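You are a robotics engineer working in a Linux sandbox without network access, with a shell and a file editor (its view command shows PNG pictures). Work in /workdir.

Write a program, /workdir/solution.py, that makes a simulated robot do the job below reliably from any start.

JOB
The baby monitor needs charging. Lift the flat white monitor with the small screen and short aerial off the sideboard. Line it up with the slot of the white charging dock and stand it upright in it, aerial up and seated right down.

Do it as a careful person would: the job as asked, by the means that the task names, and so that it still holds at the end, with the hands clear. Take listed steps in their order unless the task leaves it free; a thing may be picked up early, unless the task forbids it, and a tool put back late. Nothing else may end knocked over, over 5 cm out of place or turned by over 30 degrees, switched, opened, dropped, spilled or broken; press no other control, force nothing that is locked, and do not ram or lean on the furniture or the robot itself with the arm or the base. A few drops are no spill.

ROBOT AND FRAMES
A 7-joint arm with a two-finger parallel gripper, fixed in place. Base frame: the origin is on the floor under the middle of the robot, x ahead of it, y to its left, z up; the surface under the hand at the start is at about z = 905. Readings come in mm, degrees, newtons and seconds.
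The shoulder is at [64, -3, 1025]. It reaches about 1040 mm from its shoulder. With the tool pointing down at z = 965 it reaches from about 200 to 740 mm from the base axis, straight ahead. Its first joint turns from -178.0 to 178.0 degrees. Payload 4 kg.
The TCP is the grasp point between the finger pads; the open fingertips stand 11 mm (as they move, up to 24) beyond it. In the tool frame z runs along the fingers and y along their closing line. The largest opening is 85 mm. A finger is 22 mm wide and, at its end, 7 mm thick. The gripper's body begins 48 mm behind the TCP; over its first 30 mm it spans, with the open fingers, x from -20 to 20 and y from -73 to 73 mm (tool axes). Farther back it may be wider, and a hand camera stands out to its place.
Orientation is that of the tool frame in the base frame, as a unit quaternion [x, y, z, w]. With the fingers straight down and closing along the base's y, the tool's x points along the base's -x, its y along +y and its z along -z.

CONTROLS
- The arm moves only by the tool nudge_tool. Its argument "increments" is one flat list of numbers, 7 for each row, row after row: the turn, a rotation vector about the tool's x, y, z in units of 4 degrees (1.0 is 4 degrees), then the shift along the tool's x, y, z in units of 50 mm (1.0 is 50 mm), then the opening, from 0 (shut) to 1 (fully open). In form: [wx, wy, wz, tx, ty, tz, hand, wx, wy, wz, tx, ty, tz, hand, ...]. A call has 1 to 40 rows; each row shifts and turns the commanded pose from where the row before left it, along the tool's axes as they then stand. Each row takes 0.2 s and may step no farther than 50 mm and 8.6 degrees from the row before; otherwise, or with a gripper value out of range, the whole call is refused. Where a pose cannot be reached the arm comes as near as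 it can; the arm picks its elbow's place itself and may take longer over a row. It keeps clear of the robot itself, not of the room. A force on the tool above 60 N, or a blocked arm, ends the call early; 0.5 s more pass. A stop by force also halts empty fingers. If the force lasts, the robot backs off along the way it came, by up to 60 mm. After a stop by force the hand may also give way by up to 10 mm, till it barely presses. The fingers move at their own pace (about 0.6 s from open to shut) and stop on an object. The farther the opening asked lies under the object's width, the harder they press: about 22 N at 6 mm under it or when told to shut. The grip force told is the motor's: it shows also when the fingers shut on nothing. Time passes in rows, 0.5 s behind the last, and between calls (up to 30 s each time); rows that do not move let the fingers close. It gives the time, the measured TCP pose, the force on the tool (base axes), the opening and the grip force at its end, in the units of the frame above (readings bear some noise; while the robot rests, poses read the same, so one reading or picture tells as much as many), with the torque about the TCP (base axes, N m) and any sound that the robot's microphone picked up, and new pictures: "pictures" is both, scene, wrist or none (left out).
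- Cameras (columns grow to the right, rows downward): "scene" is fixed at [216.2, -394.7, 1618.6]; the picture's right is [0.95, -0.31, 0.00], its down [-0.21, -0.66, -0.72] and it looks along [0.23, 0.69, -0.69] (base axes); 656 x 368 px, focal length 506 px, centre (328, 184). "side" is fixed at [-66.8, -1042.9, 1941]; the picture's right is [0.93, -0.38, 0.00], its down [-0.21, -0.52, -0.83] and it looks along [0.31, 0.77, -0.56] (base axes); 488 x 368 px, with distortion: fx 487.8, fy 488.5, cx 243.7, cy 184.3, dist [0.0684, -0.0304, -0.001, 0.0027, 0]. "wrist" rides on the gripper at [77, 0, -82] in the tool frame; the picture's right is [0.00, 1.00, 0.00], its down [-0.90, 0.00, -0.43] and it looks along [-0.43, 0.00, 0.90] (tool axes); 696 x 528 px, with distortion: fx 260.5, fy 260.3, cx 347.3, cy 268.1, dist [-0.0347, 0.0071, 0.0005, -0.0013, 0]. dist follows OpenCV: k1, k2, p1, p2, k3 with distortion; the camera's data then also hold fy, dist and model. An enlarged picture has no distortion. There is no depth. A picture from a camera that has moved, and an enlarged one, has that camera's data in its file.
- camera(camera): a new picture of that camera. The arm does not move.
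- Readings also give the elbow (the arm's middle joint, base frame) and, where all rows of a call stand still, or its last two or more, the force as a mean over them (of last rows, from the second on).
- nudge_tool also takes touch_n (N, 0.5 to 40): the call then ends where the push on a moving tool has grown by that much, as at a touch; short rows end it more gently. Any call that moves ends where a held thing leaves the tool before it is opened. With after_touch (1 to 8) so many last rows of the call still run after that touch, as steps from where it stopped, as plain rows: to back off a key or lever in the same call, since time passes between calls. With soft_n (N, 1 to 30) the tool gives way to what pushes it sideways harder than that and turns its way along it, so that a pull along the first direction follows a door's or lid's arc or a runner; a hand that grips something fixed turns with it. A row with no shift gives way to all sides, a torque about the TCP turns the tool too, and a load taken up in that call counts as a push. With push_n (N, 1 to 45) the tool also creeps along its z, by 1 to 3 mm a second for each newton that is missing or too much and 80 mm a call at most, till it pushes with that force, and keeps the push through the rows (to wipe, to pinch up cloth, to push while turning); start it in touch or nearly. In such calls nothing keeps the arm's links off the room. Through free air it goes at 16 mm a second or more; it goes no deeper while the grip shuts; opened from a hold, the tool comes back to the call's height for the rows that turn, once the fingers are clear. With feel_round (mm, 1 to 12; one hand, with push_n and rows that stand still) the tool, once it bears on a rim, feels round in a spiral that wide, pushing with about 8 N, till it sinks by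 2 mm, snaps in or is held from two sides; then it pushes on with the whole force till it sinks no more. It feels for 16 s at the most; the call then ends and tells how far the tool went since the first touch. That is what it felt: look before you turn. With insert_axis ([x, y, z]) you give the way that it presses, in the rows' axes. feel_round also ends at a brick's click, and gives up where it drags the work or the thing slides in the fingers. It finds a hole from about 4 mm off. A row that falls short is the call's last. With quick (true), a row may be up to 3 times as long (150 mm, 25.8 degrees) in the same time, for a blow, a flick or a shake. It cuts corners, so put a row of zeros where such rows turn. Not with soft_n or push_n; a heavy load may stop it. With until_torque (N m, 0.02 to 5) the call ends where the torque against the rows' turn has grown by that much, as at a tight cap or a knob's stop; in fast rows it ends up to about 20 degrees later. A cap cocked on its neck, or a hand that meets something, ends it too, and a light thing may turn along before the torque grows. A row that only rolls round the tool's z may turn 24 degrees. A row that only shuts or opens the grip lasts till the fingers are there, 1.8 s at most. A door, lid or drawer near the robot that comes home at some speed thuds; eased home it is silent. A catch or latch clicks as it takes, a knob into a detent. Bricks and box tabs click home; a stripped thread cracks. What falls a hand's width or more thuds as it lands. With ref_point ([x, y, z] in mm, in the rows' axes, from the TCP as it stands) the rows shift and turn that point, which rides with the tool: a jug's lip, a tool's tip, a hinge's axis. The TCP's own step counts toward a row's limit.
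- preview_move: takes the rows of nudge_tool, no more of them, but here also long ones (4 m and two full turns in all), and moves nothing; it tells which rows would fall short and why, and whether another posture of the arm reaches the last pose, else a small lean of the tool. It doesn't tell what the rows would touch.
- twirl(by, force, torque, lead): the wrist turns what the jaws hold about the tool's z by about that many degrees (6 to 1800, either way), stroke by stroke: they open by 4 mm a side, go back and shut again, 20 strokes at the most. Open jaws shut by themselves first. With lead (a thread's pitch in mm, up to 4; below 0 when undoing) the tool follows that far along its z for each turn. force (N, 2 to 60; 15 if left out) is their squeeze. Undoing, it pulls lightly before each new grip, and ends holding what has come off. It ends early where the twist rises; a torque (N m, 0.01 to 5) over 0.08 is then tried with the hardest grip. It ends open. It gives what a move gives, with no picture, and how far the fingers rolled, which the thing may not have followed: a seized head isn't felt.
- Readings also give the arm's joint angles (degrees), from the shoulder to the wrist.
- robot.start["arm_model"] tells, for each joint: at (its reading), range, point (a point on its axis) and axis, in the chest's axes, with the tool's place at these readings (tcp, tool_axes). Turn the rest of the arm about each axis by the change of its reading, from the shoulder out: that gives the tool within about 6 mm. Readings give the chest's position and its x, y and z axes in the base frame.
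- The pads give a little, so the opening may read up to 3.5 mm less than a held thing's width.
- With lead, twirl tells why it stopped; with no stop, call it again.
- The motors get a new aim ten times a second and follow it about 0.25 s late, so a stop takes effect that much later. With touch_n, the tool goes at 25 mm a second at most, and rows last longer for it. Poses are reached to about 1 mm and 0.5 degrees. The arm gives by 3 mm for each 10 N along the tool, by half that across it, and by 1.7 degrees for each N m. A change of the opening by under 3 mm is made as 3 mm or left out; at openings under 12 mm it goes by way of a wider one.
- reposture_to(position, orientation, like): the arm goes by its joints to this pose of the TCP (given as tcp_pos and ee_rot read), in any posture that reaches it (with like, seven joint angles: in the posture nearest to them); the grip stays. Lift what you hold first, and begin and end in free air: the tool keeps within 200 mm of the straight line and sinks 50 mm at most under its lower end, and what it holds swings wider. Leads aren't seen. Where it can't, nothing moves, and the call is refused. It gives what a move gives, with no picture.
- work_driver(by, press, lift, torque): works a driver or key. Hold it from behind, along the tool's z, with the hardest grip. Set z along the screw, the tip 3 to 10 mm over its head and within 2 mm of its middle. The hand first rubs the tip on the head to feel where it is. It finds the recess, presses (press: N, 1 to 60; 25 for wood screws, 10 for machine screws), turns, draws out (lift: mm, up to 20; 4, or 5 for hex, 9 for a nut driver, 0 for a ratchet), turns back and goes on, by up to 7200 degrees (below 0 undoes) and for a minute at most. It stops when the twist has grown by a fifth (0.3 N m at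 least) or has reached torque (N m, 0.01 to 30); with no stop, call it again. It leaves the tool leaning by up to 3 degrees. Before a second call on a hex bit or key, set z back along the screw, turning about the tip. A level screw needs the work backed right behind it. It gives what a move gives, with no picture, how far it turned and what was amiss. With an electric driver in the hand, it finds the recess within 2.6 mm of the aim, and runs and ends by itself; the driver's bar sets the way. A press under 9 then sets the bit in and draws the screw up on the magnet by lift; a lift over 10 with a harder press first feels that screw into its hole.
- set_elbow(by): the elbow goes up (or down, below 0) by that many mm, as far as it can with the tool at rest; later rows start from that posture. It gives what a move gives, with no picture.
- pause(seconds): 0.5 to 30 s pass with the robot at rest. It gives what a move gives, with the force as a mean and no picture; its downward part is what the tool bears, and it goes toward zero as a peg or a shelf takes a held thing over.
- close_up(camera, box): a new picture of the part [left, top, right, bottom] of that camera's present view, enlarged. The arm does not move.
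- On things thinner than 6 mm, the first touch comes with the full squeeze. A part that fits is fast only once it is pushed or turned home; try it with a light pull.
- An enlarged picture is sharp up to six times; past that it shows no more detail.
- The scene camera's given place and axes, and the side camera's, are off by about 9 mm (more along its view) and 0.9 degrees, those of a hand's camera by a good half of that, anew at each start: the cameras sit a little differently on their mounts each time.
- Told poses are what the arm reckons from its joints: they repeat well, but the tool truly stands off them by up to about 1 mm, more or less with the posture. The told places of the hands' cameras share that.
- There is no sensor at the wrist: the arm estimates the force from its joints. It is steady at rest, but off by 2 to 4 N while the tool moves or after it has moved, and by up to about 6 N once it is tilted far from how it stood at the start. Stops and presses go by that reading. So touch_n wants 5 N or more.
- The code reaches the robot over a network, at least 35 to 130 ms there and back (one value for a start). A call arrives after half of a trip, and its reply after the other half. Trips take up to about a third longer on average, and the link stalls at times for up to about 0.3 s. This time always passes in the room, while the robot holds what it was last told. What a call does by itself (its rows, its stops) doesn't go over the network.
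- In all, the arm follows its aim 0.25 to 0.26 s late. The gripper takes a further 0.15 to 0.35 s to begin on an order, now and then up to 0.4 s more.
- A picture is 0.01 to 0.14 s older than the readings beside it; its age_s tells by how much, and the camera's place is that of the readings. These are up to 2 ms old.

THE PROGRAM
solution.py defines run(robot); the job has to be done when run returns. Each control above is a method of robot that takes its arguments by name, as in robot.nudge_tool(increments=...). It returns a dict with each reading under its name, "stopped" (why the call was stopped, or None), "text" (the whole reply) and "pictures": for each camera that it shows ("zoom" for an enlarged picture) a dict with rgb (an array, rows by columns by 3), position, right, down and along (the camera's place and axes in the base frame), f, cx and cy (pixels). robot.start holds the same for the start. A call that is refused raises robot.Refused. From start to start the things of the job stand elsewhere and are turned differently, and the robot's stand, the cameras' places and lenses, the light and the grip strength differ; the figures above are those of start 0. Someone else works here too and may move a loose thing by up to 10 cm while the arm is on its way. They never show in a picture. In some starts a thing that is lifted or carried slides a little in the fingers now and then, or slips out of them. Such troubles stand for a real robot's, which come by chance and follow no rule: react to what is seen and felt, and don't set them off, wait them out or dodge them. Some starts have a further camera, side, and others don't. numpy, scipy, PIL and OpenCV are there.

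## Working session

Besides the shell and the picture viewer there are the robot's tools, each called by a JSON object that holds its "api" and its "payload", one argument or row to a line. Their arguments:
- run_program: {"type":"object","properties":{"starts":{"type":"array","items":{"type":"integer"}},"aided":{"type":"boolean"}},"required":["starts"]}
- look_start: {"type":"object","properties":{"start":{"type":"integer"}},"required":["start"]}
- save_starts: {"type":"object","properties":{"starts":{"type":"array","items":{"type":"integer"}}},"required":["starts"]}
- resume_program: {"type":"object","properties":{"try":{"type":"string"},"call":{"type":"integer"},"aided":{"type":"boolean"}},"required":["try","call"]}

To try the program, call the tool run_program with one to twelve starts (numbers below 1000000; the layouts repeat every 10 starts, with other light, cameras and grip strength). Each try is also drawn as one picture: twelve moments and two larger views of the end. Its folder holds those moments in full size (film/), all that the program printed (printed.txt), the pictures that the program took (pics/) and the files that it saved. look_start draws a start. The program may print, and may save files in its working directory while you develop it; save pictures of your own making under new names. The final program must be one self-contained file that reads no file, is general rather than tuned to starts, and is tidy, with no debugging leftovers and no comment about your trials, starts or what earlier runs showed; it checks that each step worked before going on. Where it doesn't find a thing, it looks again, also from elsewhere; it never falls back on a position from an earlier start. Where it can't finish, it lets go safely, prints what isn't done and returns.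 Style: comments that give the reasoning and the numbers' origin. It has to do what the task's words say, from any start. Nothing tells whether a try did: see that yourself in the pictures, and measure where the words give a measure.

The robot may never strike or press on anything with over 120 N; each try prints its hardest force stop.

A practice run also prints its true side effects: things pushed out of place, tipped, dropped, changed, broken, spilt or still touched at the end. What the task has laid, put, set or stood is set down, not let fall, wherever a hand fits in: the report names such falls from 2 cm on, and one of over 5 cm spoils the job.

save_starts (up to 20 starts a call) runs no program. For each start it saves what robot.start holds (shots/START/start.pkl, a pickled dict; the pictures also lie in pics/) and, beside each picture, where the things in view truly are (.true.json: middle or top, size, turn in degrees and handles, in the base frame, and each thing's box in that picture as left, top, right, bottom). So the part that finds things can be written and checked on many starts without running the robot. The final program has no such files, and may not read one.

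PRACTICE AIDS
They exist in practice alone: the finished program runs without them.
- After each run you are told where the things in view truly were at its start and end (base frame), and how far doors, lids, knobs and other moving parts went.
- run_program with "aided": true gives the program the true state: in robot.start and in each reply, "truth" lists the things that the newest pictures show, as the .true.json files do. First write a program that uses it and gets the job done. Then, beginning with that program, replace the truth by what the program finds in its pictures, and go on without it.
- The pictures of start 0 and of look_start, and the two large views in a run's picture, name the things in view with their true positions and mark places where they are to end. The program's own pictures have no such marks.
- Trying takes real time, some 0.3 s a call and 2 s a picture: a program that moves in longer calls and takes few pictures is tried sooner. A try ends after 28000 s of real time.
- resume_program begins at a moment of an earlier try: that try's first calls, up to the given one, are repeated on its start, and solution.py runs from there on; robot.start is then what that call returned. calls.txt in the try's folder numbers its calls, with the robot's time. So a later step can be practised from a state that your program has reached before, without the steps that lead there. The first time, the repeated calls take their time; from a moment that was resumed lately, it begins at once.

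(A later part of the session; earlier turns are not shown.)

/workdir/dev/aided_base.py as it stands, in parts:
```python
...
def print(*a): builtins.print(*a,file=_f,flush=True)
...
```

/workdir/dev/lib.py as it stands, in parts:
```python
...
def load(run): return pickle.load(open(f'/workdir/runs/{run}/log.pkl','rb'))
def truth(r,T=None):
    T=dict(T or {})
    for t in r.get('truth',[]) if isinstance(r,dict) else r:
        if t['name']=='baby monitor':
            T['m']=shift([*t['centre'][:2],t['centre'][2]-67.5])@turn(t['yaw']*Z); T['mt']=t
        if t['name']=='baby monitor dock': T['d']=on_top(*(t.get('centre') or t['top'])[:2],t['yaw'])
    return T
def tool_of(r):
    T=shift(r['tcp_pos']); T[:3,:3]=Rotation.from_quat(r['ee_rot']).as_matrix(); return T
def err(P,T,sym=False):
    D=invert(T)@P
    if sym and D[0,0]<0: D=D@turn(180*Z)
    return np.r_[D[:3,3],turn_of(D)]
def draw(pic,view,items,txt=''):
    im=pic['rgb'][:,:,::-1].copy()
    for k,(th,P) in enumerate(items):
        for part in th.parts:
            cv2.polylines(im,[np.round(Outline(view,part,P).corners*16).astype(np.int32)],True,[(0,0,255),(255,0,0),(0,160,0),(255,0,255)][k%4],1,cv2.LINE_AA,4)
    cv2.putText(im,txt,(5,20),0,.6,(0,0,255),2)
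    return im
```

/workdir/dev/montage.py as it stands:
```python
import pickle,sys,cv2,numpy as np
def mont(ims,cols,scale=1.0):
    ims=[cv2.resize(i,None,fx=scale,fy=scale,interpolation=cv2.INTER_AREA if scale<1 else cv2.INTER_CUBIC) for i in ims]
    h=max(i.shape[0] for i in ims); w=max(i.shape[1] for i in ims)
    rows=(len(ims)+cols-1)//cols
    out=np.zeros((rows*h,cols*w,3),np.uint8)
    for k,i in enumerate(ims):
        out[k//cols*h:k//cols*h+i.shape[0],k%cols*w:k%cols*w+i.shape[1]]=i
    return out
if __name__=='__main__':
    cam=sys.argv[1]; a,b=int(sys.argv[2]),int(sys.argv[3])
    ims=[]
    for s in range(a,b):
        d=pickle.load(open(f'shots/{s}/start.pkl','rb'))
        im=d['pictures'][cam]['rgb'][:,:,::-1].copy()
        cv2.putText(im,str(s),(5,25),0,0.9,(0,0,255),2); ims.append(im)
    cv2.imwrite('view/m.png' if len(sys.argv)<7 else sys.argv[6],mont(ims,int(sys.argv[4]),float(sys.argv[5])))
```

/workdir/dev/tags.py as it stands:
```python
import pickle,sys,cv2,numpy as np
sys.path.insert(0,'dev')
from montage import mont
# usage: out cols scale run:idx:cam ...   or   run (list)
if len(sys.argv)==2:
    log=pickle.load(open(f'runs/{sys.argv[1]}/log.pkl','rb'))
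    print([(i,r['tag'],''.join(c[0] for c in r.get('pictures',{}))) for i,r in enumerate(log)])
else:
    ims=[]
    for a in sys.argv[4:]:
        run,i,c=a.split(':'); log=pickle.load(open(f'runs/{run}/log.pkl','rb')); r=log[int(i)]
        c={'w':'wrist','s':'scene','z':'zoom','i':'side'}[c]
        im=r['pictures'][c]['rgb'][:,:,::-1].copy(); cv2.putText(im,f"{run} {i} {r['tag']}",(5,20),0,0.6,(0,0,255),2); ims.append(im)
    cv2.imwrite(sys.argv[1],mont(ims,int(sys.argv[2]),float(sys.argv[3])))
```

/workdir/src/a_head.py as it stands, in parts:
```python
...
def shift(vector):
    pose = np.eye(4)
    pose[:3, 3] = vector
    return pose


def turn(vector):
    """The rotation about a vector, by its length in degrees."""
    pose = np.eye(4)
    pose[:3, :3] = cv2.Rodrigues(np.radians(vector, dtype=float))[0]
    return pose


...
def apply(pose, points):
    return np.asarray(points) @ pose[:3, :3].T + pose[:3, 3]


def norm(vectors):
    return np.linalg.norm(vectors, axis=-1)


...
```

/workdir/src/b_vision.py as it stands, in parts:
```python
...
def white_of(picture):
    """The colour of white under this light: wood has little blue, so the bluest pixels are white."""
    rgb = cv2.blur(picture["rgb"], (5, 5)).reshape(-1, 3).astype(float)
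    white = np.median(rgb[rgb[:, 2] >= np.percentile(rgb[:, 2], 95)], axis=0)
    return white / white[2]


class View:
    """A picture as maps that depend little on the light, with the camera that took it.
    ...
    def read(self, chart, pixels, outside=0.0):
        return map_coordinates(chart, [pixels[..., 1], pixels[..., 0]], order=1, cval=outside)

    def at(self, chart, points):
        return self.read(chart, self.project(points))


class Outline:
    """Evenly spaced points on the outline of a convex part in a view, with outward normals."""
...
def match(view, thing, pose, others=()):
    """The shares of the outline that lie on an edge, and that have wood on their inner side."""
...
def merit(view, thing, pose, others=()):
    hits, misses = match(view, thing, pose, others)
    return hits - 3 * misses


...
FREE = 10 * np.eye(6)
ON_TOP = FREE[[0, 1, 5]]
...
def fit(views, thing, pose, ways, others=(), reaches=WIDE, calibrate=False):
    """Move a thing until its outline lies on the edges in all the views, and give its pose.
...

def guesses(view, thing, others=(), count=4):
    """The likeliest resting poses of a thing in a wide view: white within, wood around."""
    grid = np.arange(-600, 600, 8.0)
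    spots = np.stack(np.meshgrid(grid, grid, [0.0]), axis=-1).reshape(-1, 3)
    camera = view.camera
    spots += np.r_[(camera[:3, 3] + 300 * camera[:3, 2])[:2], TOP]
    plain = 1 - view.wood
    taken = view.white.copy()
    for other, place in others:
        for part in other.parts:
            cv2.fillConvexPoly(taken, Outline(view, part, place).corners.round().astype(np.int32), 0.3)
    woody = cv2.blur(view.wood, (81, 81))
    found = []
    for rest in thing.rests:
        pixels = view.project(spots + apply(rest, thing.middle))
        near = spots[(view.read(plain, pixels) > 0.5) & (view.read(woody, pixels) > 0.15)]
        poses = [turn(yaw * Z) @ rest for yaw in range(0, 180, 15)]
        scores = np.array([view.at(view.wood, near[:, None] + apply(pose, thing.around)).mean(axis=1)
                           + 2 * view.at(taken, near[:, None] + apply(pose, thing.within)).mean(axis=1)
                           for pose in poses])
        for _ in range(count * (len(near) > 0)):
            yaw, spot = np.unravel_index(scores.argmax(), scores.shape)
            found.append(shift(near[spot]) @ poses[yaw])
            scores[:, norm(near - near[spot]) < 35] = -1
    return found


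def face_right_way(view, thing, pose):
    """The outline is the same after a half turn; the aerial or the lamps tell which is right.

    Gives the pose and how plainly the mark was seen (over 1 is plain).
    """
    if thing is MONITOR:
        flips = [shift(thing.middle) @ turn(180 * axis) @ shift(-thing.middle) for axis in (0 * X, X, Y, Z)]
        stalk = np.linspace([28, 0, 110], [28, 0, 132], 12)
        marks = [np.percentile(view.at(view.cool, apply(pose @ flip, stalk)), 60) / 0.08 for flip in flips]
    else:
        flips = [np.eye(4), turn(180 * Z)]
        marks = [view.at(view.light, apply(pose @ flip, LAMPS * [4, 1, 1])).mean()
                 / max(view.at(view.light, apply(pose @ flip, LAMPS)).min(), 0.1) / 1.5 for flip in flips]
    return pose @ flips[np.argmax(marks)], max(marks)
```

View /workdir/view/a.png

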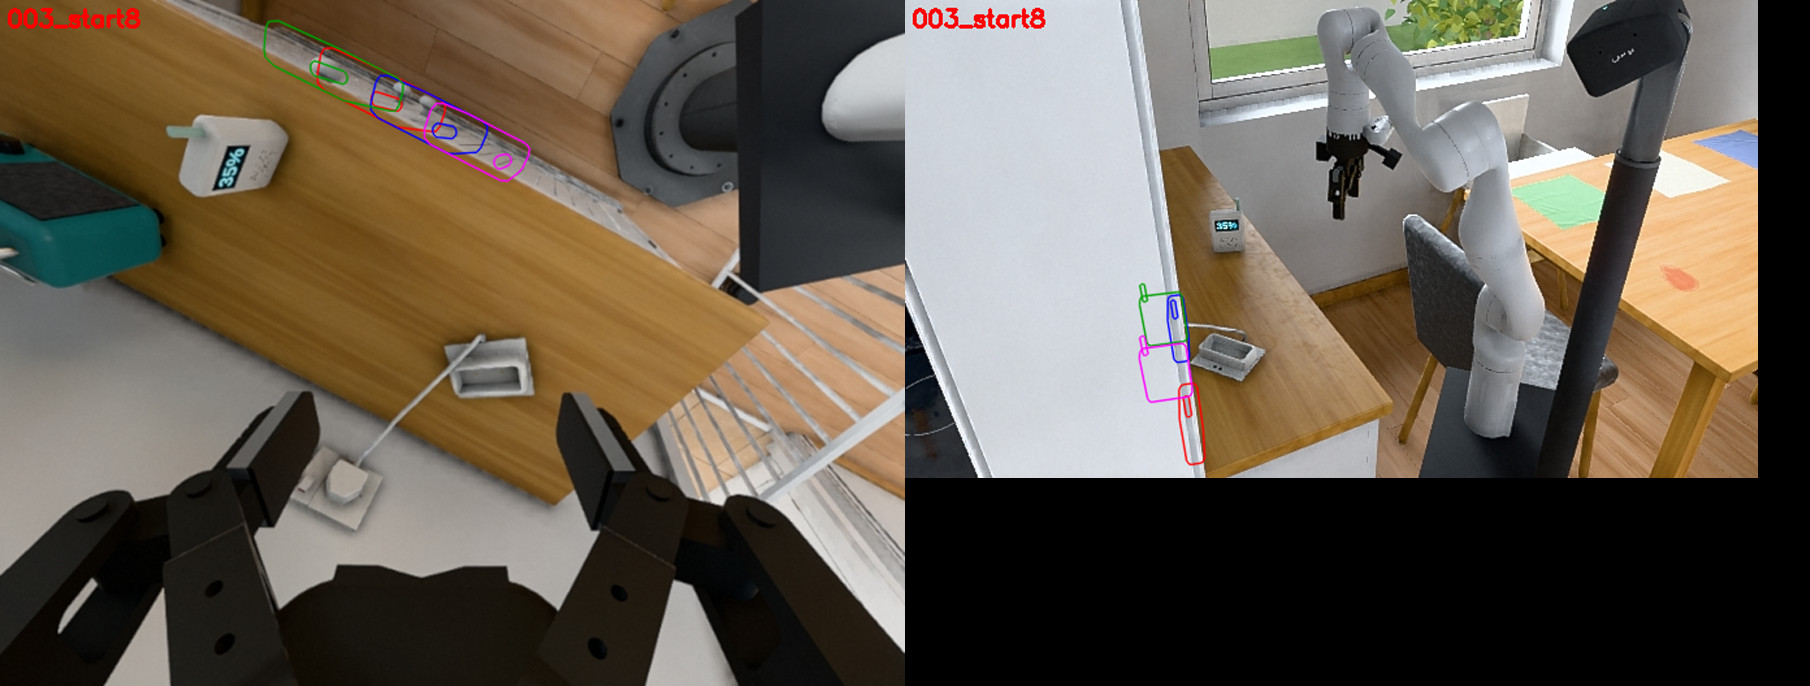

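```bash
cd /workdir; cat > dev/t_col.py <<'E'
exec(open('/workdir/dev/lib.py').read())
for run in [f[5:-8] for f in sorted(glob.glob('runs/004_*/log.pkl'))]+['003_start8']:
    log=load(run); T={}
    for r in log:
        T=truth(r,T)
        if r['tag']=='survey': break
    pic=r['pictures']['wrist']; w=white_of(pic); v=View(pic,w,np.eye(4)); s=run+str(w)
    for th,k in ((DOCK,'d'),(MONITOR,'m')):
        p=fit([v],th,T[k],FREE[[0,1,2,5]])
        P=apply(p,th.within); A=apply(p,th.around)
        s+=f" | {k} in warm {np.percentile(v.at(v.warm,P),[10,50,90])} light {np.percentile(v.at(v.light,P),[10,50])} out {np.percentile(v.at(v.warm,A),[60,90])} sc {v.at(v.wood,A).mean():.2f} {v.at(v.white,P).mean():.2f}"
    print(s)
E
python3 dev/t_col.py
```

```text
004_start0[0.9  0.98 1.  ] | d in warm [-0.01  0.02  0.17] light [0.71 0.81] out [0.93 1.07] sc 0.95 1.00 | m in warm [-0.03  0.03  0.22] light [0.56 0.88] out [0.88 0.97] sc 0.69 1.00
004_start1[1.04 1.03 1.  ] | d in warm [-0.01  0.01  0.08] light [0.6  0.92] out [0.9  0.97] sc 0.86 0.97 | m in warm [-0.03  0.06  0.21] light [0.51 0.8 ] out [0.7  1.02] sc 0.65 1.00
004_start19[0.88 0.97 1.  ] | d in warm [-0.03 -0.    0.2 ] light [0.65 0.83] out [1.12 1.17] sc 0.94 1.00 | m in warm [-0.1   0.07  0.12] light [0.59 0.77] out [0.86 1.16] sc 0.57 0.97
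004_start2[1.12 1.08 1.  ] | d in warm [0.01 0.03 0.1 ] light [0.67 0.88] out [0.94 1.  ] sc 0.95 1.00 | m in warm [-0.02  0.13  0.17] light [0.68 0.79] out [0.75 0.96] sc 0.65 1.00
004_start3[1.08 1.07 1.  ] | d in warm [0.01 0.03 0.26] light [0.45 0.72] out [0.89 1.08] sc 0.66 0.94 | m in warm [-0.13  0.    0.09] light [0.8  0.92] out [0.94 1.06] sc 0.75 1.00
004_start4[0.92 0.97 1.  ] | d in warm [-0.02  0.01  0.18] light [0.5  0.74] out [0.82 0.93] sc 0.69 0.97 | m in warm [-0.03  0.09  0.13] light [0.61 0.74] out [0.76 1.  ] sc 0.75 1.00
004_start5[0.97 1.   1.  ] | d in warm [-0.01 -0.    0.04] light [0.62 0.76] out [1.03 1.1 ] sc 0.90 1.00 | m in warm [-0.03  0.08  0.13] light [0.55 0.75] out [0.88 1.06] sc 0.65 0.97
004_start6[1.01 1.01 1.  ] | d in warm [-0.    0.07  0.64] light [0.54 0.8 ] out [0.83 0.89] sc 0.80 0.78 | m in warm [-0.02  0.02  0.09] light [0.7  0.95] out [0.76 0.83] sc 0.57 1.00
004_start7[1. 1. 1.] | d in warm [0.   0.01 0.14] light [0.59 0.78] out [0.96 1.03] sc 0.83 0.99 | m in warm [-0.03  0.02  0.33] light [0.53 0.91] out [1.  1.1] sc 0.87 0.95
004_start9[1.05 1.04 1.  ] | d in warm [-0.04 -0.02  0.16] light [0.7  0.89] out [1.   1.08] sc 0.94 1.00 | m in warm [-0.08  0.02  0.07] light [0.74 0.96] out [0.84 1.08] sc 0.57 0.97
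003_start8[1.06 1.02 1.  ] | d in warm [-0.04 -0.02  0.2 ] light [0.64 0.75] out [1.01 1.1 ] sc 0.93 0.98 | m in warm [-0.04  0.03  0.05] light [0.63 0.79] out [1.01 1.23] sc 0.64 0.99
```

```bash
cd /workdir; python3 - <<'E'
s=open('src/b_vision.py').read()
old=s[s.index("def guesses("):s.index("def face_right_way")]
new='''def guesses(view, thing, others=(), count=12):
    """The likeliest resting poses of a thing in a wide view: white within, wood around."""
    grid = np.arange(-1100, 1100, 8.0)  # as far as the arm reaches
    spots = np.stack(np.meshgrid(grid, grid, [TOP]), axis=-1).reshape(-1, 3)
    spots = spots[norm(spots[:, :2]) < 1100]
    white = view.white.copy()
    for other, place in others:
        for part in other.parts:
            cv2.fillConvexPoly(white, Outline(view, part, place).corners.round().astype(np.int32), 0.6)
    likely = (1 - view.wood) * (cv2.blur(view.wood, (81, 81)) > 0.15) * (cv2.blur(white, (21, 21)) > 0.2)
    found = []
    for rest in thing.rests:
        near = spots[view.at(likely, spots + apply(rest, thing.middle)) > 0.5]
        poses = [turn(yaw * Z) @ rest for yaw in range(0, 180, 15)]
        scores = np.array([view.at(view.wood, near[:, None] + apply(pose, thing.around)).mean(axis=1)
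                           + 2 * view.at(white, near[:, None] + apply(pose, thing.within)).mean(axis=1)
                           for pose in poses])
        for _ in range(count if len(near) else 0):
            yaw, spot = np.unravel_index(scores.argmax(), scores.shape)
            found.append(shift(near[spot]) @ poses[yaw])
            scores[:, norm(near - near[spot]) < 25] = -1
    return found


'''
s=s.replace(old,new)
open('src/b_vision.py','w').write(s)
E
cat > dev/t_chain.py <<'E'
exec(open('/workdir/dev/lib.py').read())
UP=FREE[[0,1,2,5]]
for run in [f[5:-8] for f in sorted(glob.glob('runs/004_*/log.pkl'))]:
    log=load(run); T={}; last=None; Zs=[]
    for r in log:
        T=truth(r,T)
        if r['tag']=='survey': w=white_of(r['pictures']['wrist']); wide=View(r['pictures']['wrist'],w,np.eye(4)); T0=T
        if r['tag']=='zoom_wrist': Zs.append((last['tag'],r['pictures']['zoom'],T,last))
        elif 'tcp_pos' in r: last=r
    V=[View(z[1],w,np.eye(4)) for z in Zs]
    print(run)
    d=T0['d']@shift([6,-5,0])@turn(4*Z)
    for i in (1,2,3):
        d1=fit([V[i]],DOCK,d,UP); d1,mk=face_right_way(V[i],DOCK,d1); print('  dock alone',err(d1,T0['d']),np.array(match(V[i],DOCK,d1)),round(mk,1))
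    d=fit(V[1:4],DOCK,d,ON_TOP,calibrate=True); M=V[1].mount
    print('  cal',err(d,T0['d']),'mount',err(M,np.eye(4)),[round(merit(v,DOCK,d),2) for v in V[1:4]])
    for v in V: v.mount=M
    for (tag,pic,T,r),v in zip(Zs,V):
        if tag in('overmon','pre'):
            m=fit([v],MONITOR,T['m']@shift([4,-3,0])@turn(4*Z),ON_TOP); m,mk=face_right_way(v,MONITOR,m); m6=fit([v],MONITOR,m,FREE)
            print('  ',tag,err(m,T['m'])[[0,1,5]],np.array(match(v,MONITOR,m)),round(mk,1),'free',err(m6,T['m']))
        if tag in('shut','lift','carry') and T['mt']['tilt']==0 and r['grip_width']>20:
            R=tool_of(r)[:3,:3]; ways=np.array([np.r_[10*R[:,0],0,0,0],np.r_[10*R[:,2],0,0,0],np.r_[0,0,0,10*R[:,1]],np.r_[.5*R[:,1],0,0,0]])
            m=fit([v],MONITOR,T['m']@shift([0,0,6]),ways,[(DOCK,T['d'])])
            print('  ',tag,err(m,T['m']),np.array(match(v,MONITOR,m,[(DOCK,T['d'])])))
            if tag=='carry':
                dd=fit([v],DOCK,T['d']@shift([3,3,0]),ON_TOP,[(MONITOR,m)]); print('      dock',err(dd,T['d'])[[0,1,5]],np.array(match(v,DOCK,dd,[(MONITOR,m)])))
E
python3 dev/t_chain.py
```

```text
004_start0
  dock alone [ 4.51 -2.24 -0.97  0.    0.   -0.49] [0.98 0.  ] 4.1
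  dock alone [ 3.59 -3.48 -1.1   0.    0.   -0.51] [0.99 0.  ] 5.7
  dock alone [-4.62 -1.55 -1.26  0.    0.   -0.47] [0.98 0.  ] 5.9
  cal [0.29 0.8  0.   0.   0.   0.56] mount [-4.72  4.3   1.77 -0.17  0.98 -0.68] [np.float64(0.98), np.float64(0.99), np.float64(0.98)]
   overmon [1.68 0.69 0.  ] [0.96 0.  ] 2.4 free [   3.53    0.77  107.55    0.48 -179.05    0.04]
   pre [1.66 0.5  0.  ] [0.91 0.  ] 2.2 free [   2.55    0.59  106.29    0.44 -179.48    0.08]
   shut [ 1.18  0.65 -1.62 -0.    0.07  0.  ] [0.75 0.  ]
   lift [ 1.17  0.4  -0.84 -0.    0.23  0.  ] [0.8 0. ]
004_start1
  dock alone [-0.16  8.1  11.63  0.    0.    0.71] [0.93 0.  ] 3.1
  dock alone [-0.39  5.2  10.46  0.    0.    0.66] [0.95 0.  ] 4.0
  dock alone [-7.07  0.71  9.83  0.    0.    0.65] [0.94 0.  ] 3.4
  cal [-0.17 -0.72  0.    0.    0.    0.5 ] mount [ 0.42 -1.47 11.57 -0.2  -0.69 -0.21] [np.float64(0.93), np.float64(0.95), np.float64(0.94)]
   overmon [ 0.72 -0.5   0.  ] [1. 0.] 1.6 free [ 1.04 -0.62  0.1  -0.06 -0.22 -0.06]
   pre [-0.11 -0.51  0.08] [1. 0.] 1.7 free [ 0.14 -0.5  -0.22 -0.08 -0.17 -0.  ]
   shut [ 0.06 -0.39 -1.53 -0.07  0.   -0.  ] [0.8 0. ]
   lift [ 0.13 -0.3   0.17 -0.15 -0.01  0.  ] [0.97 0.  ]
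004_start19
  dock alone [-10.01  -3.54 -12.04   0.     0.    -0.4 ] [0.9 0. ] 0.7
  dock alone [ -8.5   -0.38 -10.2    0.     0.    -0.3 ] [0.95 0.  ] 4.9
  dock alone [ 0.42 -9.84 -8.61  0.    0.   -0.3 ] [0.96 0.  ] 4.9
  cal [-0.26  0.27  0.    0.    0.    0.77] mount [  3.95  -2.62 -11.88  -0.45   0.77  -0.81] [np.float64(0.94), np.float64(0.95), np.float64(0.96)]
   overmon [0.35 0.47 0.24] [0.92 0.  ] 1.7 free [ 0.49  0.39  0.16 -0.12 -0.1   0.27]
   pre [-0.07  0.91  0.41] [0.91 0.  ] 1.8 free [ 0.    0.62 -0.3  -0.16 -0.06  0.42]
   shut [-0.79  0.97 -1.39 -0.11  0.    0.  ] [0.58 0.  ]
   lift [ 0.44  0.74 -0.84 -0.14 -0.    0.  ] [0.53 0.  ]
004_start2
  dock alone [8.45 0.48 0.16 0.   0.   0.36] [0.98 0.  ] 1.4
  dock alone [ 6.62 -0.41 -0.43  0.    0.    0.3 ] [0.99 0.  ] 3.2
  dock alone [ 0.11  5.55 -1.34  0.    0.    0.34] [0.99 0.  ] 3.0
  cal [ 0.76 -0.09  0.    0.    0.    0.55] mount [-3.73 -0.92 -1.13 -0.32 -0.36 -0.41] [np.float64(0.97), np.float64(0.99), np.float64(0.99)]
   overmon [-0.02  1.02  0.85] [1. 0.] 1.6 free [-0.21  0.59  1.73 -0.24 -0.58  0.59]
   pre [0.47 1.13 0.88] [1. 0.] 1.6 free [ 0.25  0.73  1.18 -0.22 -0.42  0.67]
   shut [ 0.4   1.16 -0.46 -0.   -0.45  0.  ] [0.76 0.  ]
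   lift [ 0.29  0.9  -0.02 -0.   -0.33  0.  ] [0.75 0.  ]
004_start3
  dock alone [-2.42  3.91  6.35  0.    0.    0.  ] [0.84 0.  ] 3.0
  dock alone [-2.03  1.26  4.42  0.    0.   -0.05] [0.99 0.  ] 3.1
  dock alone [ 0.86  1.25  5.49  0.    0.   -0.12] [0.99 0.  ] 3.7
  cal [ 0.24 -0.33  0.    0.    0.   -0.2 ] mount [-0.64  0.21  5.3   0.41 -0.28 -0.01] [np.float64(0.83), np.float64(0.99), np.float64(0.99)]
   overmon [-0.18 -0.27  0.11] [0.98 0.  ] 1.8 free [-0.22  0.24  0.98  0.32 -0.43  0.37]
   pre [-0.34 -0.45  0.18] [0.98 0.  ] 1.9 free [-0.34 -0.08  0.27  0.24 -0.12  0.32]
   shut [-0.14 -0.33 22.85  0.    0.47  0.  ] [0.72 0.07]
   lift [ 0.03 -0.79 23.39 -0.   -0.01 -0.  ] [0.68 0.07]
   overmon [-0.02  0.3  -0.23] [0.87 0.  ] 2.0 free [-0.2   0.63  0.62  0.22 -0.12 -0.01]
   pre [-0.06 -0.06 -0.22] [0.87 0.  ] 1.9 free [ 0.05  0.21 -0.06  0.17 -0.12 -0.05]
   shut [-0.38 -0.3  -1.57 -0.    0.32 -0.  ] [0.77 0.  ]
   lift [-0.11 -0.66 -1.57 -0.    0.86  0.  ] [0.69 0.  ]
   carry [ 17.8   -0.32  34.71  -0.13 -34.77   0.07] [0.36 0.04]
      dock [ 0.02 -0.12 -0.22] [0.97 0.  ]
004_start4
  dock alone [  0.23   0.54   7.     0.     0.   179.94] [0.91 0.  ] 0.7
  dock alone [ 2.62  3.68  7.6   0.    0.   -0.33] [0.93 0.  ] 3.9
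  dock alone [  0.36   3.52   8.52   0.     0.   179.77] [0.93 0.  ] 0.7
  cal [ 0.35 -0.1   0.    0.    0.   -0.15] mount [ 1.68 -1.29  8.65  0.3  -0.11 -0.18] [np.float64(0.91), np.float64(0.93), np.float64(0.93)]
   overmon [ 0.84 -0.61  0.08] [0.92 0.  ] 1.9 free [ 0.61 -0.1   0.78  0.11  0.12  0.29]
   pre [ 1.06 -0.71 -0.35] [0.78 0.  ] 1.8 free [ 0.77 -0.32  0.71  0.07  0.12  0.15]
   shut [ 1.15 -0.66 -0.09 -0.25  0.   -0.  ] [0.5 0. ]
   lift [ 0.97 -0.5   0.56 -0.46  0.   -0.  ] [0.61 0.  ]
   carry [ 0.75 -0.07  6.25  0.09  0.   -0.  ] [0.41 0.  ]
      dock [1.53 0.22 0.62] [0.86 0.  ]
004_start5
  dock alone [-6.72 -5.44 -5.56  0.    0.   -0.65] [0.93 0.  ] 3.4
  dock alone [-7.95 -3.48 -5.26  0.    0.   -0.56] [0.94 0.  ] 4.2
  dock alone [ 4.78 -7.35 -2.54  0.    0.   -0.56] [0.94 0.  ] 3.4
  cal [-0.56  0.31  0.    0.    0.   -0.02] mount [ 7.76  1.95 -3.96  0.24  0.34 -0.44] [np.float64(0.93), np.float64(0.94), np.float64(0.94)]
   overmon [-0.35 -0.43 -0.12] [1. 0.] 2.0 free [-0.68 -0.63  0.89 -0.16 -0.04 -0.22]
   pre [-0.61 -0.61 -0.15] [1. 0.] 2.1 free [-0.98 -0.8   0.56 -0.13  0.16 -0.23]
   shut [-0.53  0.47 -0.88  0.    0.42 -0.  ] [0.58 0.  ]
   lift [ 0.08 -0.5  -1.09 -0.    0.19 -0.  ] [0.58 0.  ]
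   carry [ 2.75  0.42 -2.54 -0.   -0.35 -0.  ] [0.14 0.  ]
      dock [-0.29  0.84  0.01] [0.91 0.  ]
004_start6
  dock alone [   9.03    0.34   -9.33    0.      0.   -179.44] [0.8 0. ] 0.7
  dock alone [ 3.77  4.13 -3.9   0.    0.    0.7 ] [0.85 0.  ] 3.5
  dock alone [ 5.24 -4.69 -1.81  0.    0.    0.6 ] [0.76 0.  ] 3.7
  cal [ 0.67 -0.42  0.    0.    0.    0.78] mount [-2.2  -1.14 -2.95 -0.57 -0.73 -0.44] [np.float64(0.83), np.float64(0.86), np.float64(0.76)]
   overmon [ 0.75 -0.04  1.02] [1. 0.] 2.1 free [ 0.16  0.2   0.56 -0.22  0.44  0.7 ]
   pre [1.05 1.16 0.97] [1. 0.] 2.1 free [ 0.7   0.53 -0.62 -0.17  0.32  0.74]
   shut [ 0.84 -0.49 -0.96 -0.55  0.   -0.  ] [0.78 0.  ]
   lift [ 0.84 -1.08 -1.2  -1.1   0.   -0.  ] [0.56 0.  ]
   carry [ 1.56 -0.81  4.75 -0.85  0.01 -0.  ] [0.56 0.  ]
      dock [ 5.97 -1.    9.62] [0.34 0.  ]
004_start7
  dock alone [ 3.11 -2.42  9.06  0.    0.   -0.14] [0.87 0.  ] 0.7
  dock alone [ 3.37 -1.24  9.62  0.    0.   -0.13] [0.89 0.  ] 4.4
  dock alone [-3.89 -2.83  8.61  0.    0.   -0.16] [0.91 0.  ] 4.8
  cal [-0.14 -0.39  0.    0.    0.    0.3 ] mount [ 1.4  -7.01  5.94  0.21  0.1  -0.44] [np.float64(0.87), np.float64(0.89), np.float64(0.91)]
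   overmon [ 0.2  -0.48  0.46] [1. 0.] 1.9 free [-0.1  -0.56  1.67 -0.06 -0.5   0.42]
   pre [ 0.53 -0.59  0.44] [1. 0.] 2.0 free [ 0.45 -0.62  0.94 -0.03 -0.49  0.44]
   shut [ 0.3   0.22 -0.9  -0.    0.05 -0.  ] [0.67 0.  ]
   lift [ 0.8   0.38 -0.15 -0.   -0.29 -0.  ] [0.67 0.  ]
   carry [ 2.79 -0.06 10.23 -0.02 -2.64  0.  ] [0.24 0.  ]
      dock [-0.29 -0.34  0.34] [0.95 0.  ]
004_start9
  dock alone [ 2.02 -0.79  4.13  0.    0.    0.13] [0.94 0.  ] 0.7
  dock alone [ 1.94 -0.73  3.47  0.    0.    0.18] [0.96 0.  ] 4.1
  dock alone [0.19 2.29 3.93 0.   0.   0.17] [0.96 0.  ] 4.2
  cal [-0.1  -0.63  0.    0.    0.    0.89] mount [-2.68 -2.04  3.73 -0.28  0.32 -0.64] [np.float64(0.94), np.float64(0.96), np.float64(0.96)]
   overmon [-0.06  0.79  0.64] [0.92 0.  ] 1.8 free [-0.17  0.82  0.46 -0.13  0.06  0.6 ]
   pre [-0.17  0.99  0.63] [0.92 0.  ] 1.9 free [-0.27  0.86  0.14 -0.16  0.06  0.61]
   shut [ 0.5   1.08 -1.17 -0.18  0.    0.  ] [0.61 0.  ]
   lift [ 0.33  1.23 -0.05 -0.33 -0.    0.  ] [0.55 0.  ]
   overmon [-0.71  0.79  1.2 ] [1. 0.] 2.1 free [-1.01  0.66  0.21 -0.16  0.2   1.11]
   pre [-0.7   0.84  1.25] [1. 0.] 2.2 free [-1.02  0.84  0.43 -0.16  0.2   1.13]
   shut [-0.18  0.89 -0.76 -0.48  0.    0.  ] [0.86 0.  ]
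   lift [ 0.44  0.37 -0.27 -0.6   0.   -0.  ] [0.88 0.  ]
   carry [ 0.95 -0.65  0.35 -0.93  0.01  0.  ] [0.71 0.  ]
      dock [ 0.56 -0.3   0.92] [0.94 0.  ]
```

```bash
cd /workdir; cat > dev/t_hand.py <<'E'
exec(open('/workdir/dev/lib.py').read())
ims=[]
for run in ['004_start3','004_start5','004_start7','004_start4']:
    log=load(run); T={}; last=None; Zs=[]
    for r in log:
        T=truth(r,T)
        if r['tag']=='survey': w=white_of(r['pictures']['wrist']); wide=View(r['pictures']['wrist'],w,np.eye(4)); T0=T
        if r['tag']=='zoom_wrist': Zs.append((last['tag'],r['pictures']['zoom'],T,last))
        elif 'tcp_pos' in r: last=r
    V=[View(z[1],w,np.eye(4)) for z in Zs]
    d=fit(V[1:4],DOCK,T0['d'],ON_TOP,calibrate=True); M=V[1].mount
    for v in V: v.mount=M
    for (tag,pic,T,r),v in zip(Zs,V):
        if tag in('shut','carry') and T['mt']['tilt']==0 and r['grip_width']>20:
            R=tool_of(r)[:3,:3]; ways=np.array([np.r_[10*R[:,0],0,0,0],np.r_[10*R[:,2],0,0,0],np.r_[0,0,0,10*R[:,1]],np.r_[.5*R[:,1],0,0,0]])
            m=fit([v],MONITOR,T['m']@shift([0,0,6]),ways,[(DOCK,T['d'])])
            ims.append(draw(pic,v,[(MONITOR,m),(MONITOR,T['m'])],run+tag))
cv2.imwrite('view/a.png',mont(ims,3,.9))
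E
python3 dev/t_hand.py
```

```text
(no output)
```

View /workdir/view/a.png

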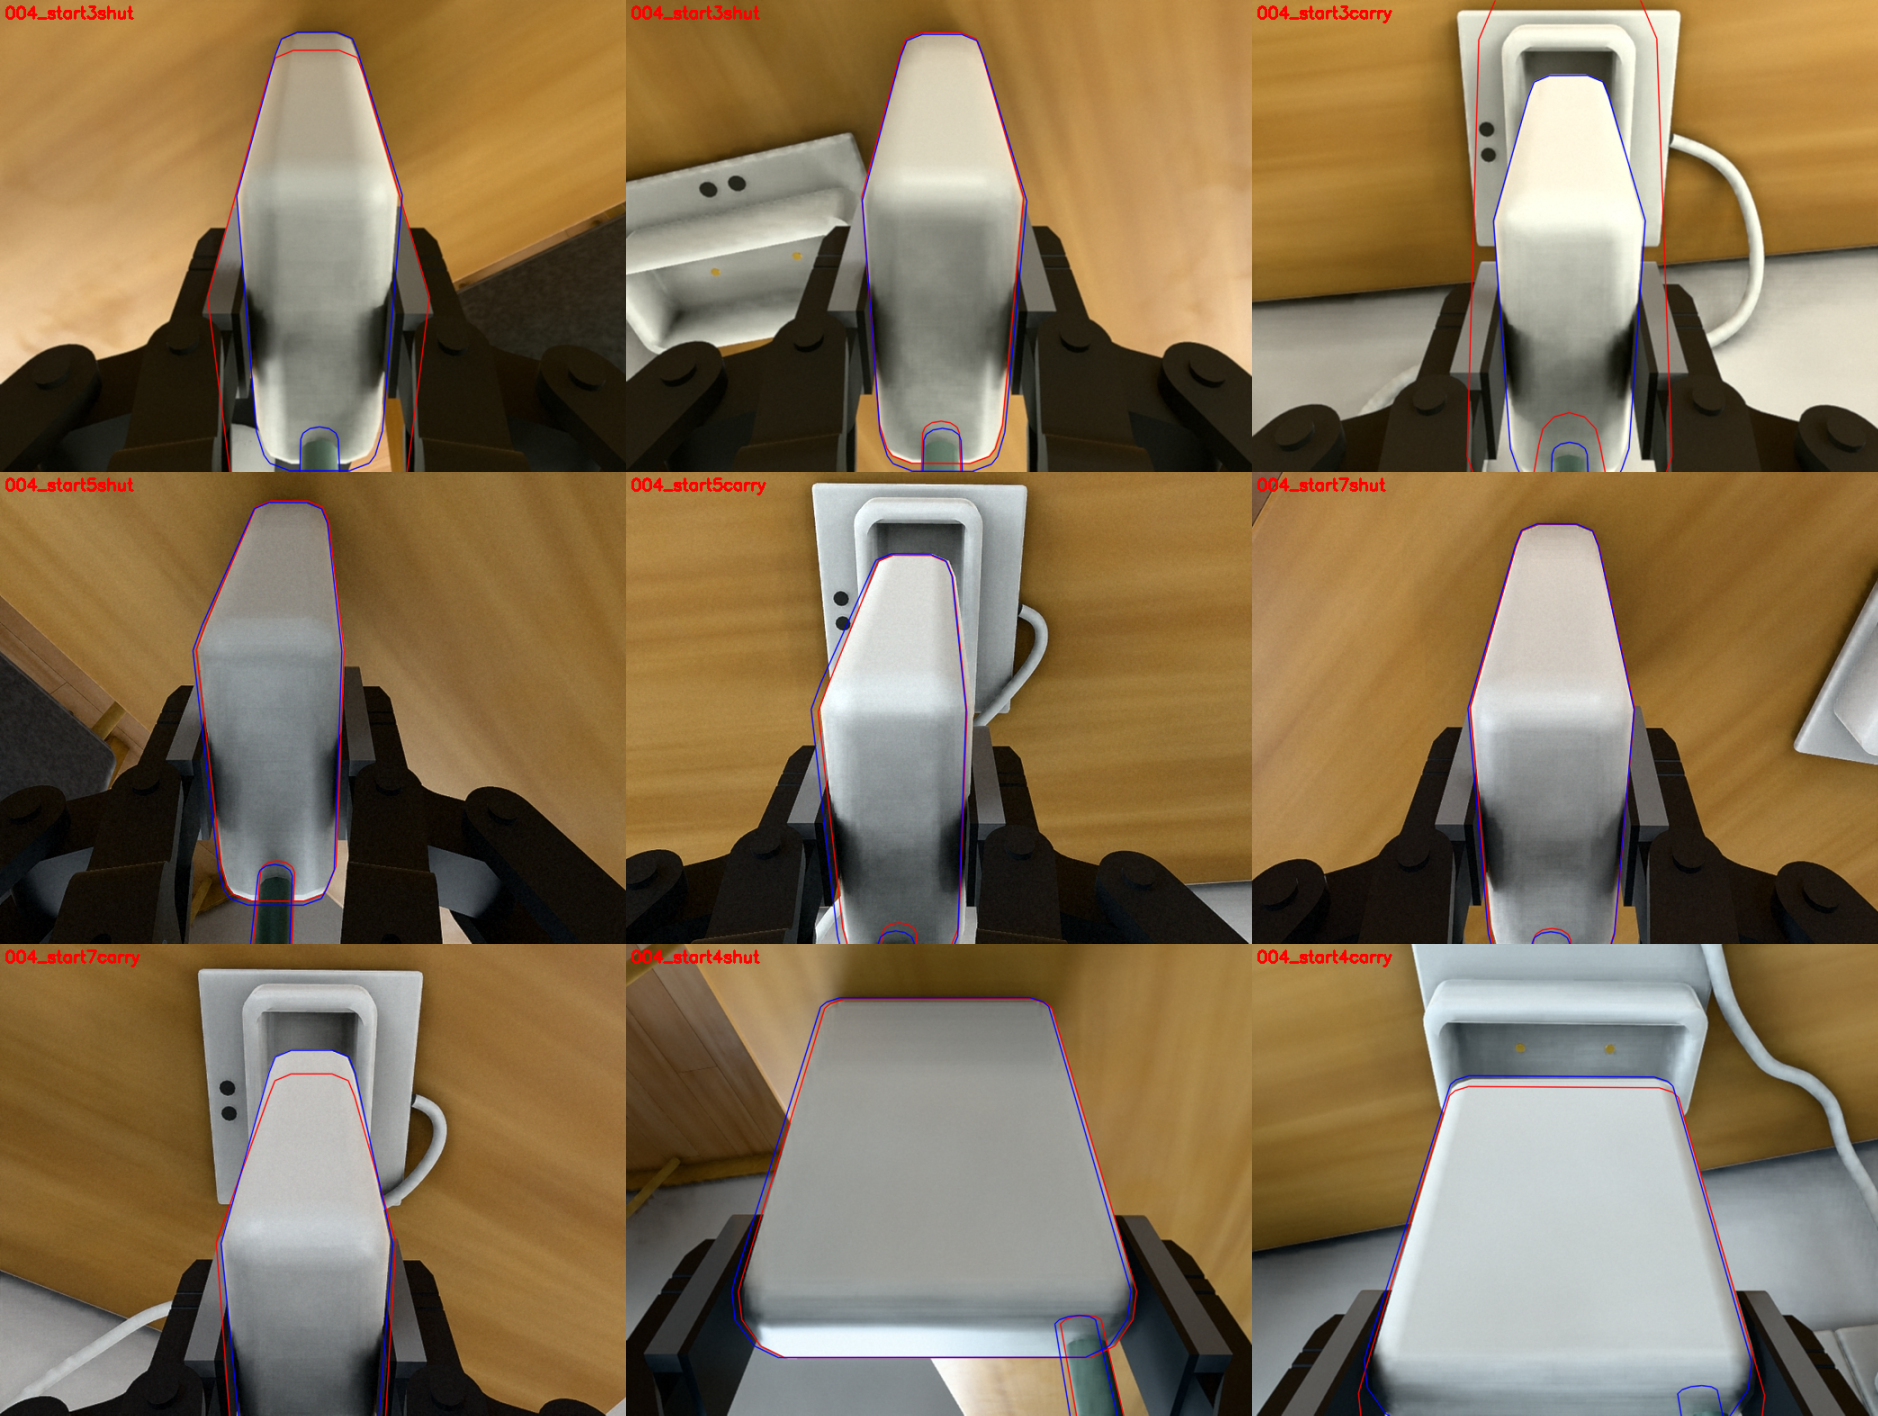

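```bash
cd /workdir; python3 - <<'E'
import json,glob,numpy as np
names=set()
for s in range(10):
    T={}
    for f in glob.glob(f'shots/{s}/pics/*.true.json'):
        for t in json.load(open(f))['things']:
            names.add(t['name'])
            if 'centre' in t or t['name'] not in T: T[t['name']]=t
    n=np.array([0,1.]) if s==9 else np.array([.7071,.7071]); a=np.array([n[1],-n[0]])
    o=f'{s}: '
    for k in ('baby monitor','baby monitor dock','monitor dock plug','monitor dock socket switch'):
        if k in T:
            c=np.array((T[k].get('centre') or T[k]['top'])[:2]); o+=f"{k[-7:]} r={np.linalg.norm(c):.0f} az={np.degrees(np.arctan2(c[1],c[0])):.0f} along={c@a:.0f} wall={699-c@n:.0f} yaw={(T[k].get('yaw',0)-np.degrees(np.arctan2(a[1],a[0]))+180)%360-180:.0f}| "
    print(o)
print(names)
E
python3 dev/tags.py view/a.png 3 1 004_start6:0:s 004_start6:0:i 004_start3:0:s 004_start3:0:i 003_start8:0:i 004_start9:0:s 2>&1 | tail -1; python3 - <<'E'
import pickle
for s in range(20):
    d=pickle.load(open(f'/workdir/shots/{s}/start.pkl','rb')); print(s,list(d['pictures']),d['tcp_pos'],d['joint angles'],d['chest position'])
E
```

```text
0: monitor r=576 az=1 along=397 wall=281 yaw=-6| or dock r=559 az=17 along=264 wall=206 yaw=-28| ck plug r=774 az=16 along=370 wall=19 yaw=0|  switch r=804 az=14 along=414 wall=10 yaw=45| 
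1: monitor r=672 az=-11 along=561 wall=328 yaw=-16| or dock r=585 az=13 along=314 wall=205 yaw=83| 
2: monitor r=532 az=-1 along=383 wall=330 yaw=57| or dock r=621 az=13 along=330 wall=174 yaw=101| 
3: monitor r=525 az=0 along=368 wall=325 yaw=-123| or dock r=683 az=20 along=290 wall=81 yaw=84| 
4: monitor r=550 az=-6 along=428 wall=353 yaw=79| or dock r=800 az=4 along=530 wall=100 yaw=165| 
5: monitor r=540 az=-2 along=392 wall=328 yaw=-36| or dock r=559 az=17 along=264 wall=206 yaw=85| ck plug r=774 az=16 along=370 wall=19 yaw=0|  switch r=804 az=14 along=414 wall=10 yaw=45| 
6: monitor r=730 az=-21 along=668 wall=406 yaw=172| or dock r=608 az=14 along=309 wall=175 yaw=143| ck plug r=774 az=16 along=370 wall=19 yaw=0|  switch r=804 az=14 along=414 wall=10 yaw=45| 
7: monitor r=583 az=-4 along=441 wall=318 yaw=39| or dock r=634 az=11 along=358 wall=176 yaw=118| 
8: monitor r=724 az=-14 along=623 wall=331 yaw=-108| or dock r=562 az=17 along=265 wall=203 yaw=-142| 
9: monitor r=571 az=35 along=470 wall=375 yaw=-42| or dock r=607 az=60 along=308 wall=176 yaw=145| 
{'monitor dock cord', 'baby monitor', 'monitor dock plug', 'baby monitor dock', 'monitor dock socket switch'}
0 ['scene', 'wrist', 'side'] [417.8, -44.4, 1126.2] [55.7, 29.4, 103.1, 86.7, -29.0, 99.2, -135.9] [0.0, 0.0, 1024.6]
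1 ['scene', 'wrist', 'side'] [355.2, 292.3, 1163.6] [43.5, 14.3, -1.4, 68.3, 0.3, 97.4, 135.2] [0.0, 0.1, 1024.9]
2 ['scene', 'wrist', 'side'] [258.1, 273.8, 1126.1] [53.1, 3.2, -0.9, 88.4, 0.1, 88.3, 126.2] [0.1, -0.0, 1024.8]
3 ['scene', 'wrist', 'side'] [418.6, -148.4, 1126.0] [4.2, 10.6, 33.9, 81.5, -5.9, 89.7, -150.7] [-0.1, -0.0, 1024.8]
4 ['scene', 'wrist', 'side'] [297.1, 230.0, 1221.3] [43.8, 3.8, -0.1, 70.2, 0.0, 105.9, 136.1] [0.1, -0.0, 1025.0]
5 ['scene', 'wrist', 'side'] [390.8, 241.8, 1125.6] [31.9, 13.4, -5.5, 76.6, 1.3, 90.2, 142.8] [-0.0, -0.0, 1024.9]
6 ['scene', 'wrist', 'side'] [438.0, -59.9, 1125.6] [47.9, 32.9, 101.1, 83.2, -33.0, 101.7, -132.1] [-0.0, -0.0, 1024.8]
7 ['scene', 'wrist', 'side'] [275.6, -256.5, 1126.3] [-49.3, 2.8, 0.9, 88.9, 0.0, 88.2, -129.8] [0.2, 0.1, 1024.9]
8 ['scene', 'wrist', 'side'] [374.1, -38.2, 1163.2] [-121.9, -28.1, -70.4, 83.2, -27.3, 105.1, -133.8] [0.1, -0.1, 1024.9]
9 ['scene', 'wrist', 'side'] [296.4, 232.1, 1204.4] [43.9, 3.4, -0.4, 74.0, 0.0, 102.7, 135.7] [0.1, 0.1, 1024.7]
10 ['scene', 'wrist', 'side'] [365.9, -88.8, 1215.4] [4.4, 1.5, 21.7, 74.0, -0.5, 104.7, -162.6] [0.1, -0.2, 1024.8]
11 ['scene', 'wrist', 'side'] [355.4, 123.1, 1255.4] [7.2, 4.7, -17.5, 62.9, 1.5, 112.6, 155.9] [0.0, -0.0, 1024.6]
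12 ['scene', 'wrist', 'side'] [364.2, -94.3, 1208.4] [0.0, 1.3, 18.2, 75.4, -0.4, 103.4, -161.9] [0.1, -0.0, 1024.7]
13 ['scene', 'wrist', 'side'] [367.5, -81.8, 1153.0] [-128.1, -25.7, -73.4, 84.9, -25.2, 101.7, -128.9] [0.1, 0.1, 1024.8]
14 ['scene', 'wrist', 'side'] [398.7, 229.4, 1159.2] [27.1, 13.7, -9.5, 70.2, 2.3, 96.3, 143.9] [0.1, 0.2, 1024.6]
15 ['scene', 'wrist', 'side'] [405.0, 158.5, 1156.3] [-2.5, 11.7, -35.0, 75.4, 6.7, 95.0, 148.6] [-0.1, -0.1, 1024.8]
16 ['scene', 'wrist', 'side'] [399.7, 168.0, 1211.2] [8.2, 11.7, -24.6, 64.0, 5.1, 105.2, 149.0] [0.1, -0.1, 1024.9]
17 ['scene', 'wrist', 'side'] [402.6, 173.8, 1126.0] [-2.3, 12.6, -37.5, 80.2, 7.6, 89.7, 145.4] [0.0, -0.1, 1024.8]
18 ['scene', 'wrist', 'side'] [408.8, 130.0, 1126.8] [-28.0, 17.1, -66.0, 81.7, 15.6, 90.9, 143.3] [-0.0, 0.1, 1024.9]
19 ['scene', 'wrist', 'side'] [17.4, 375.9, 1126.8] [95.5, 8.7, -0.9, 82.1, 0.1, 89.1, 83.7] [0.1, 0.1, 1024.9]
```

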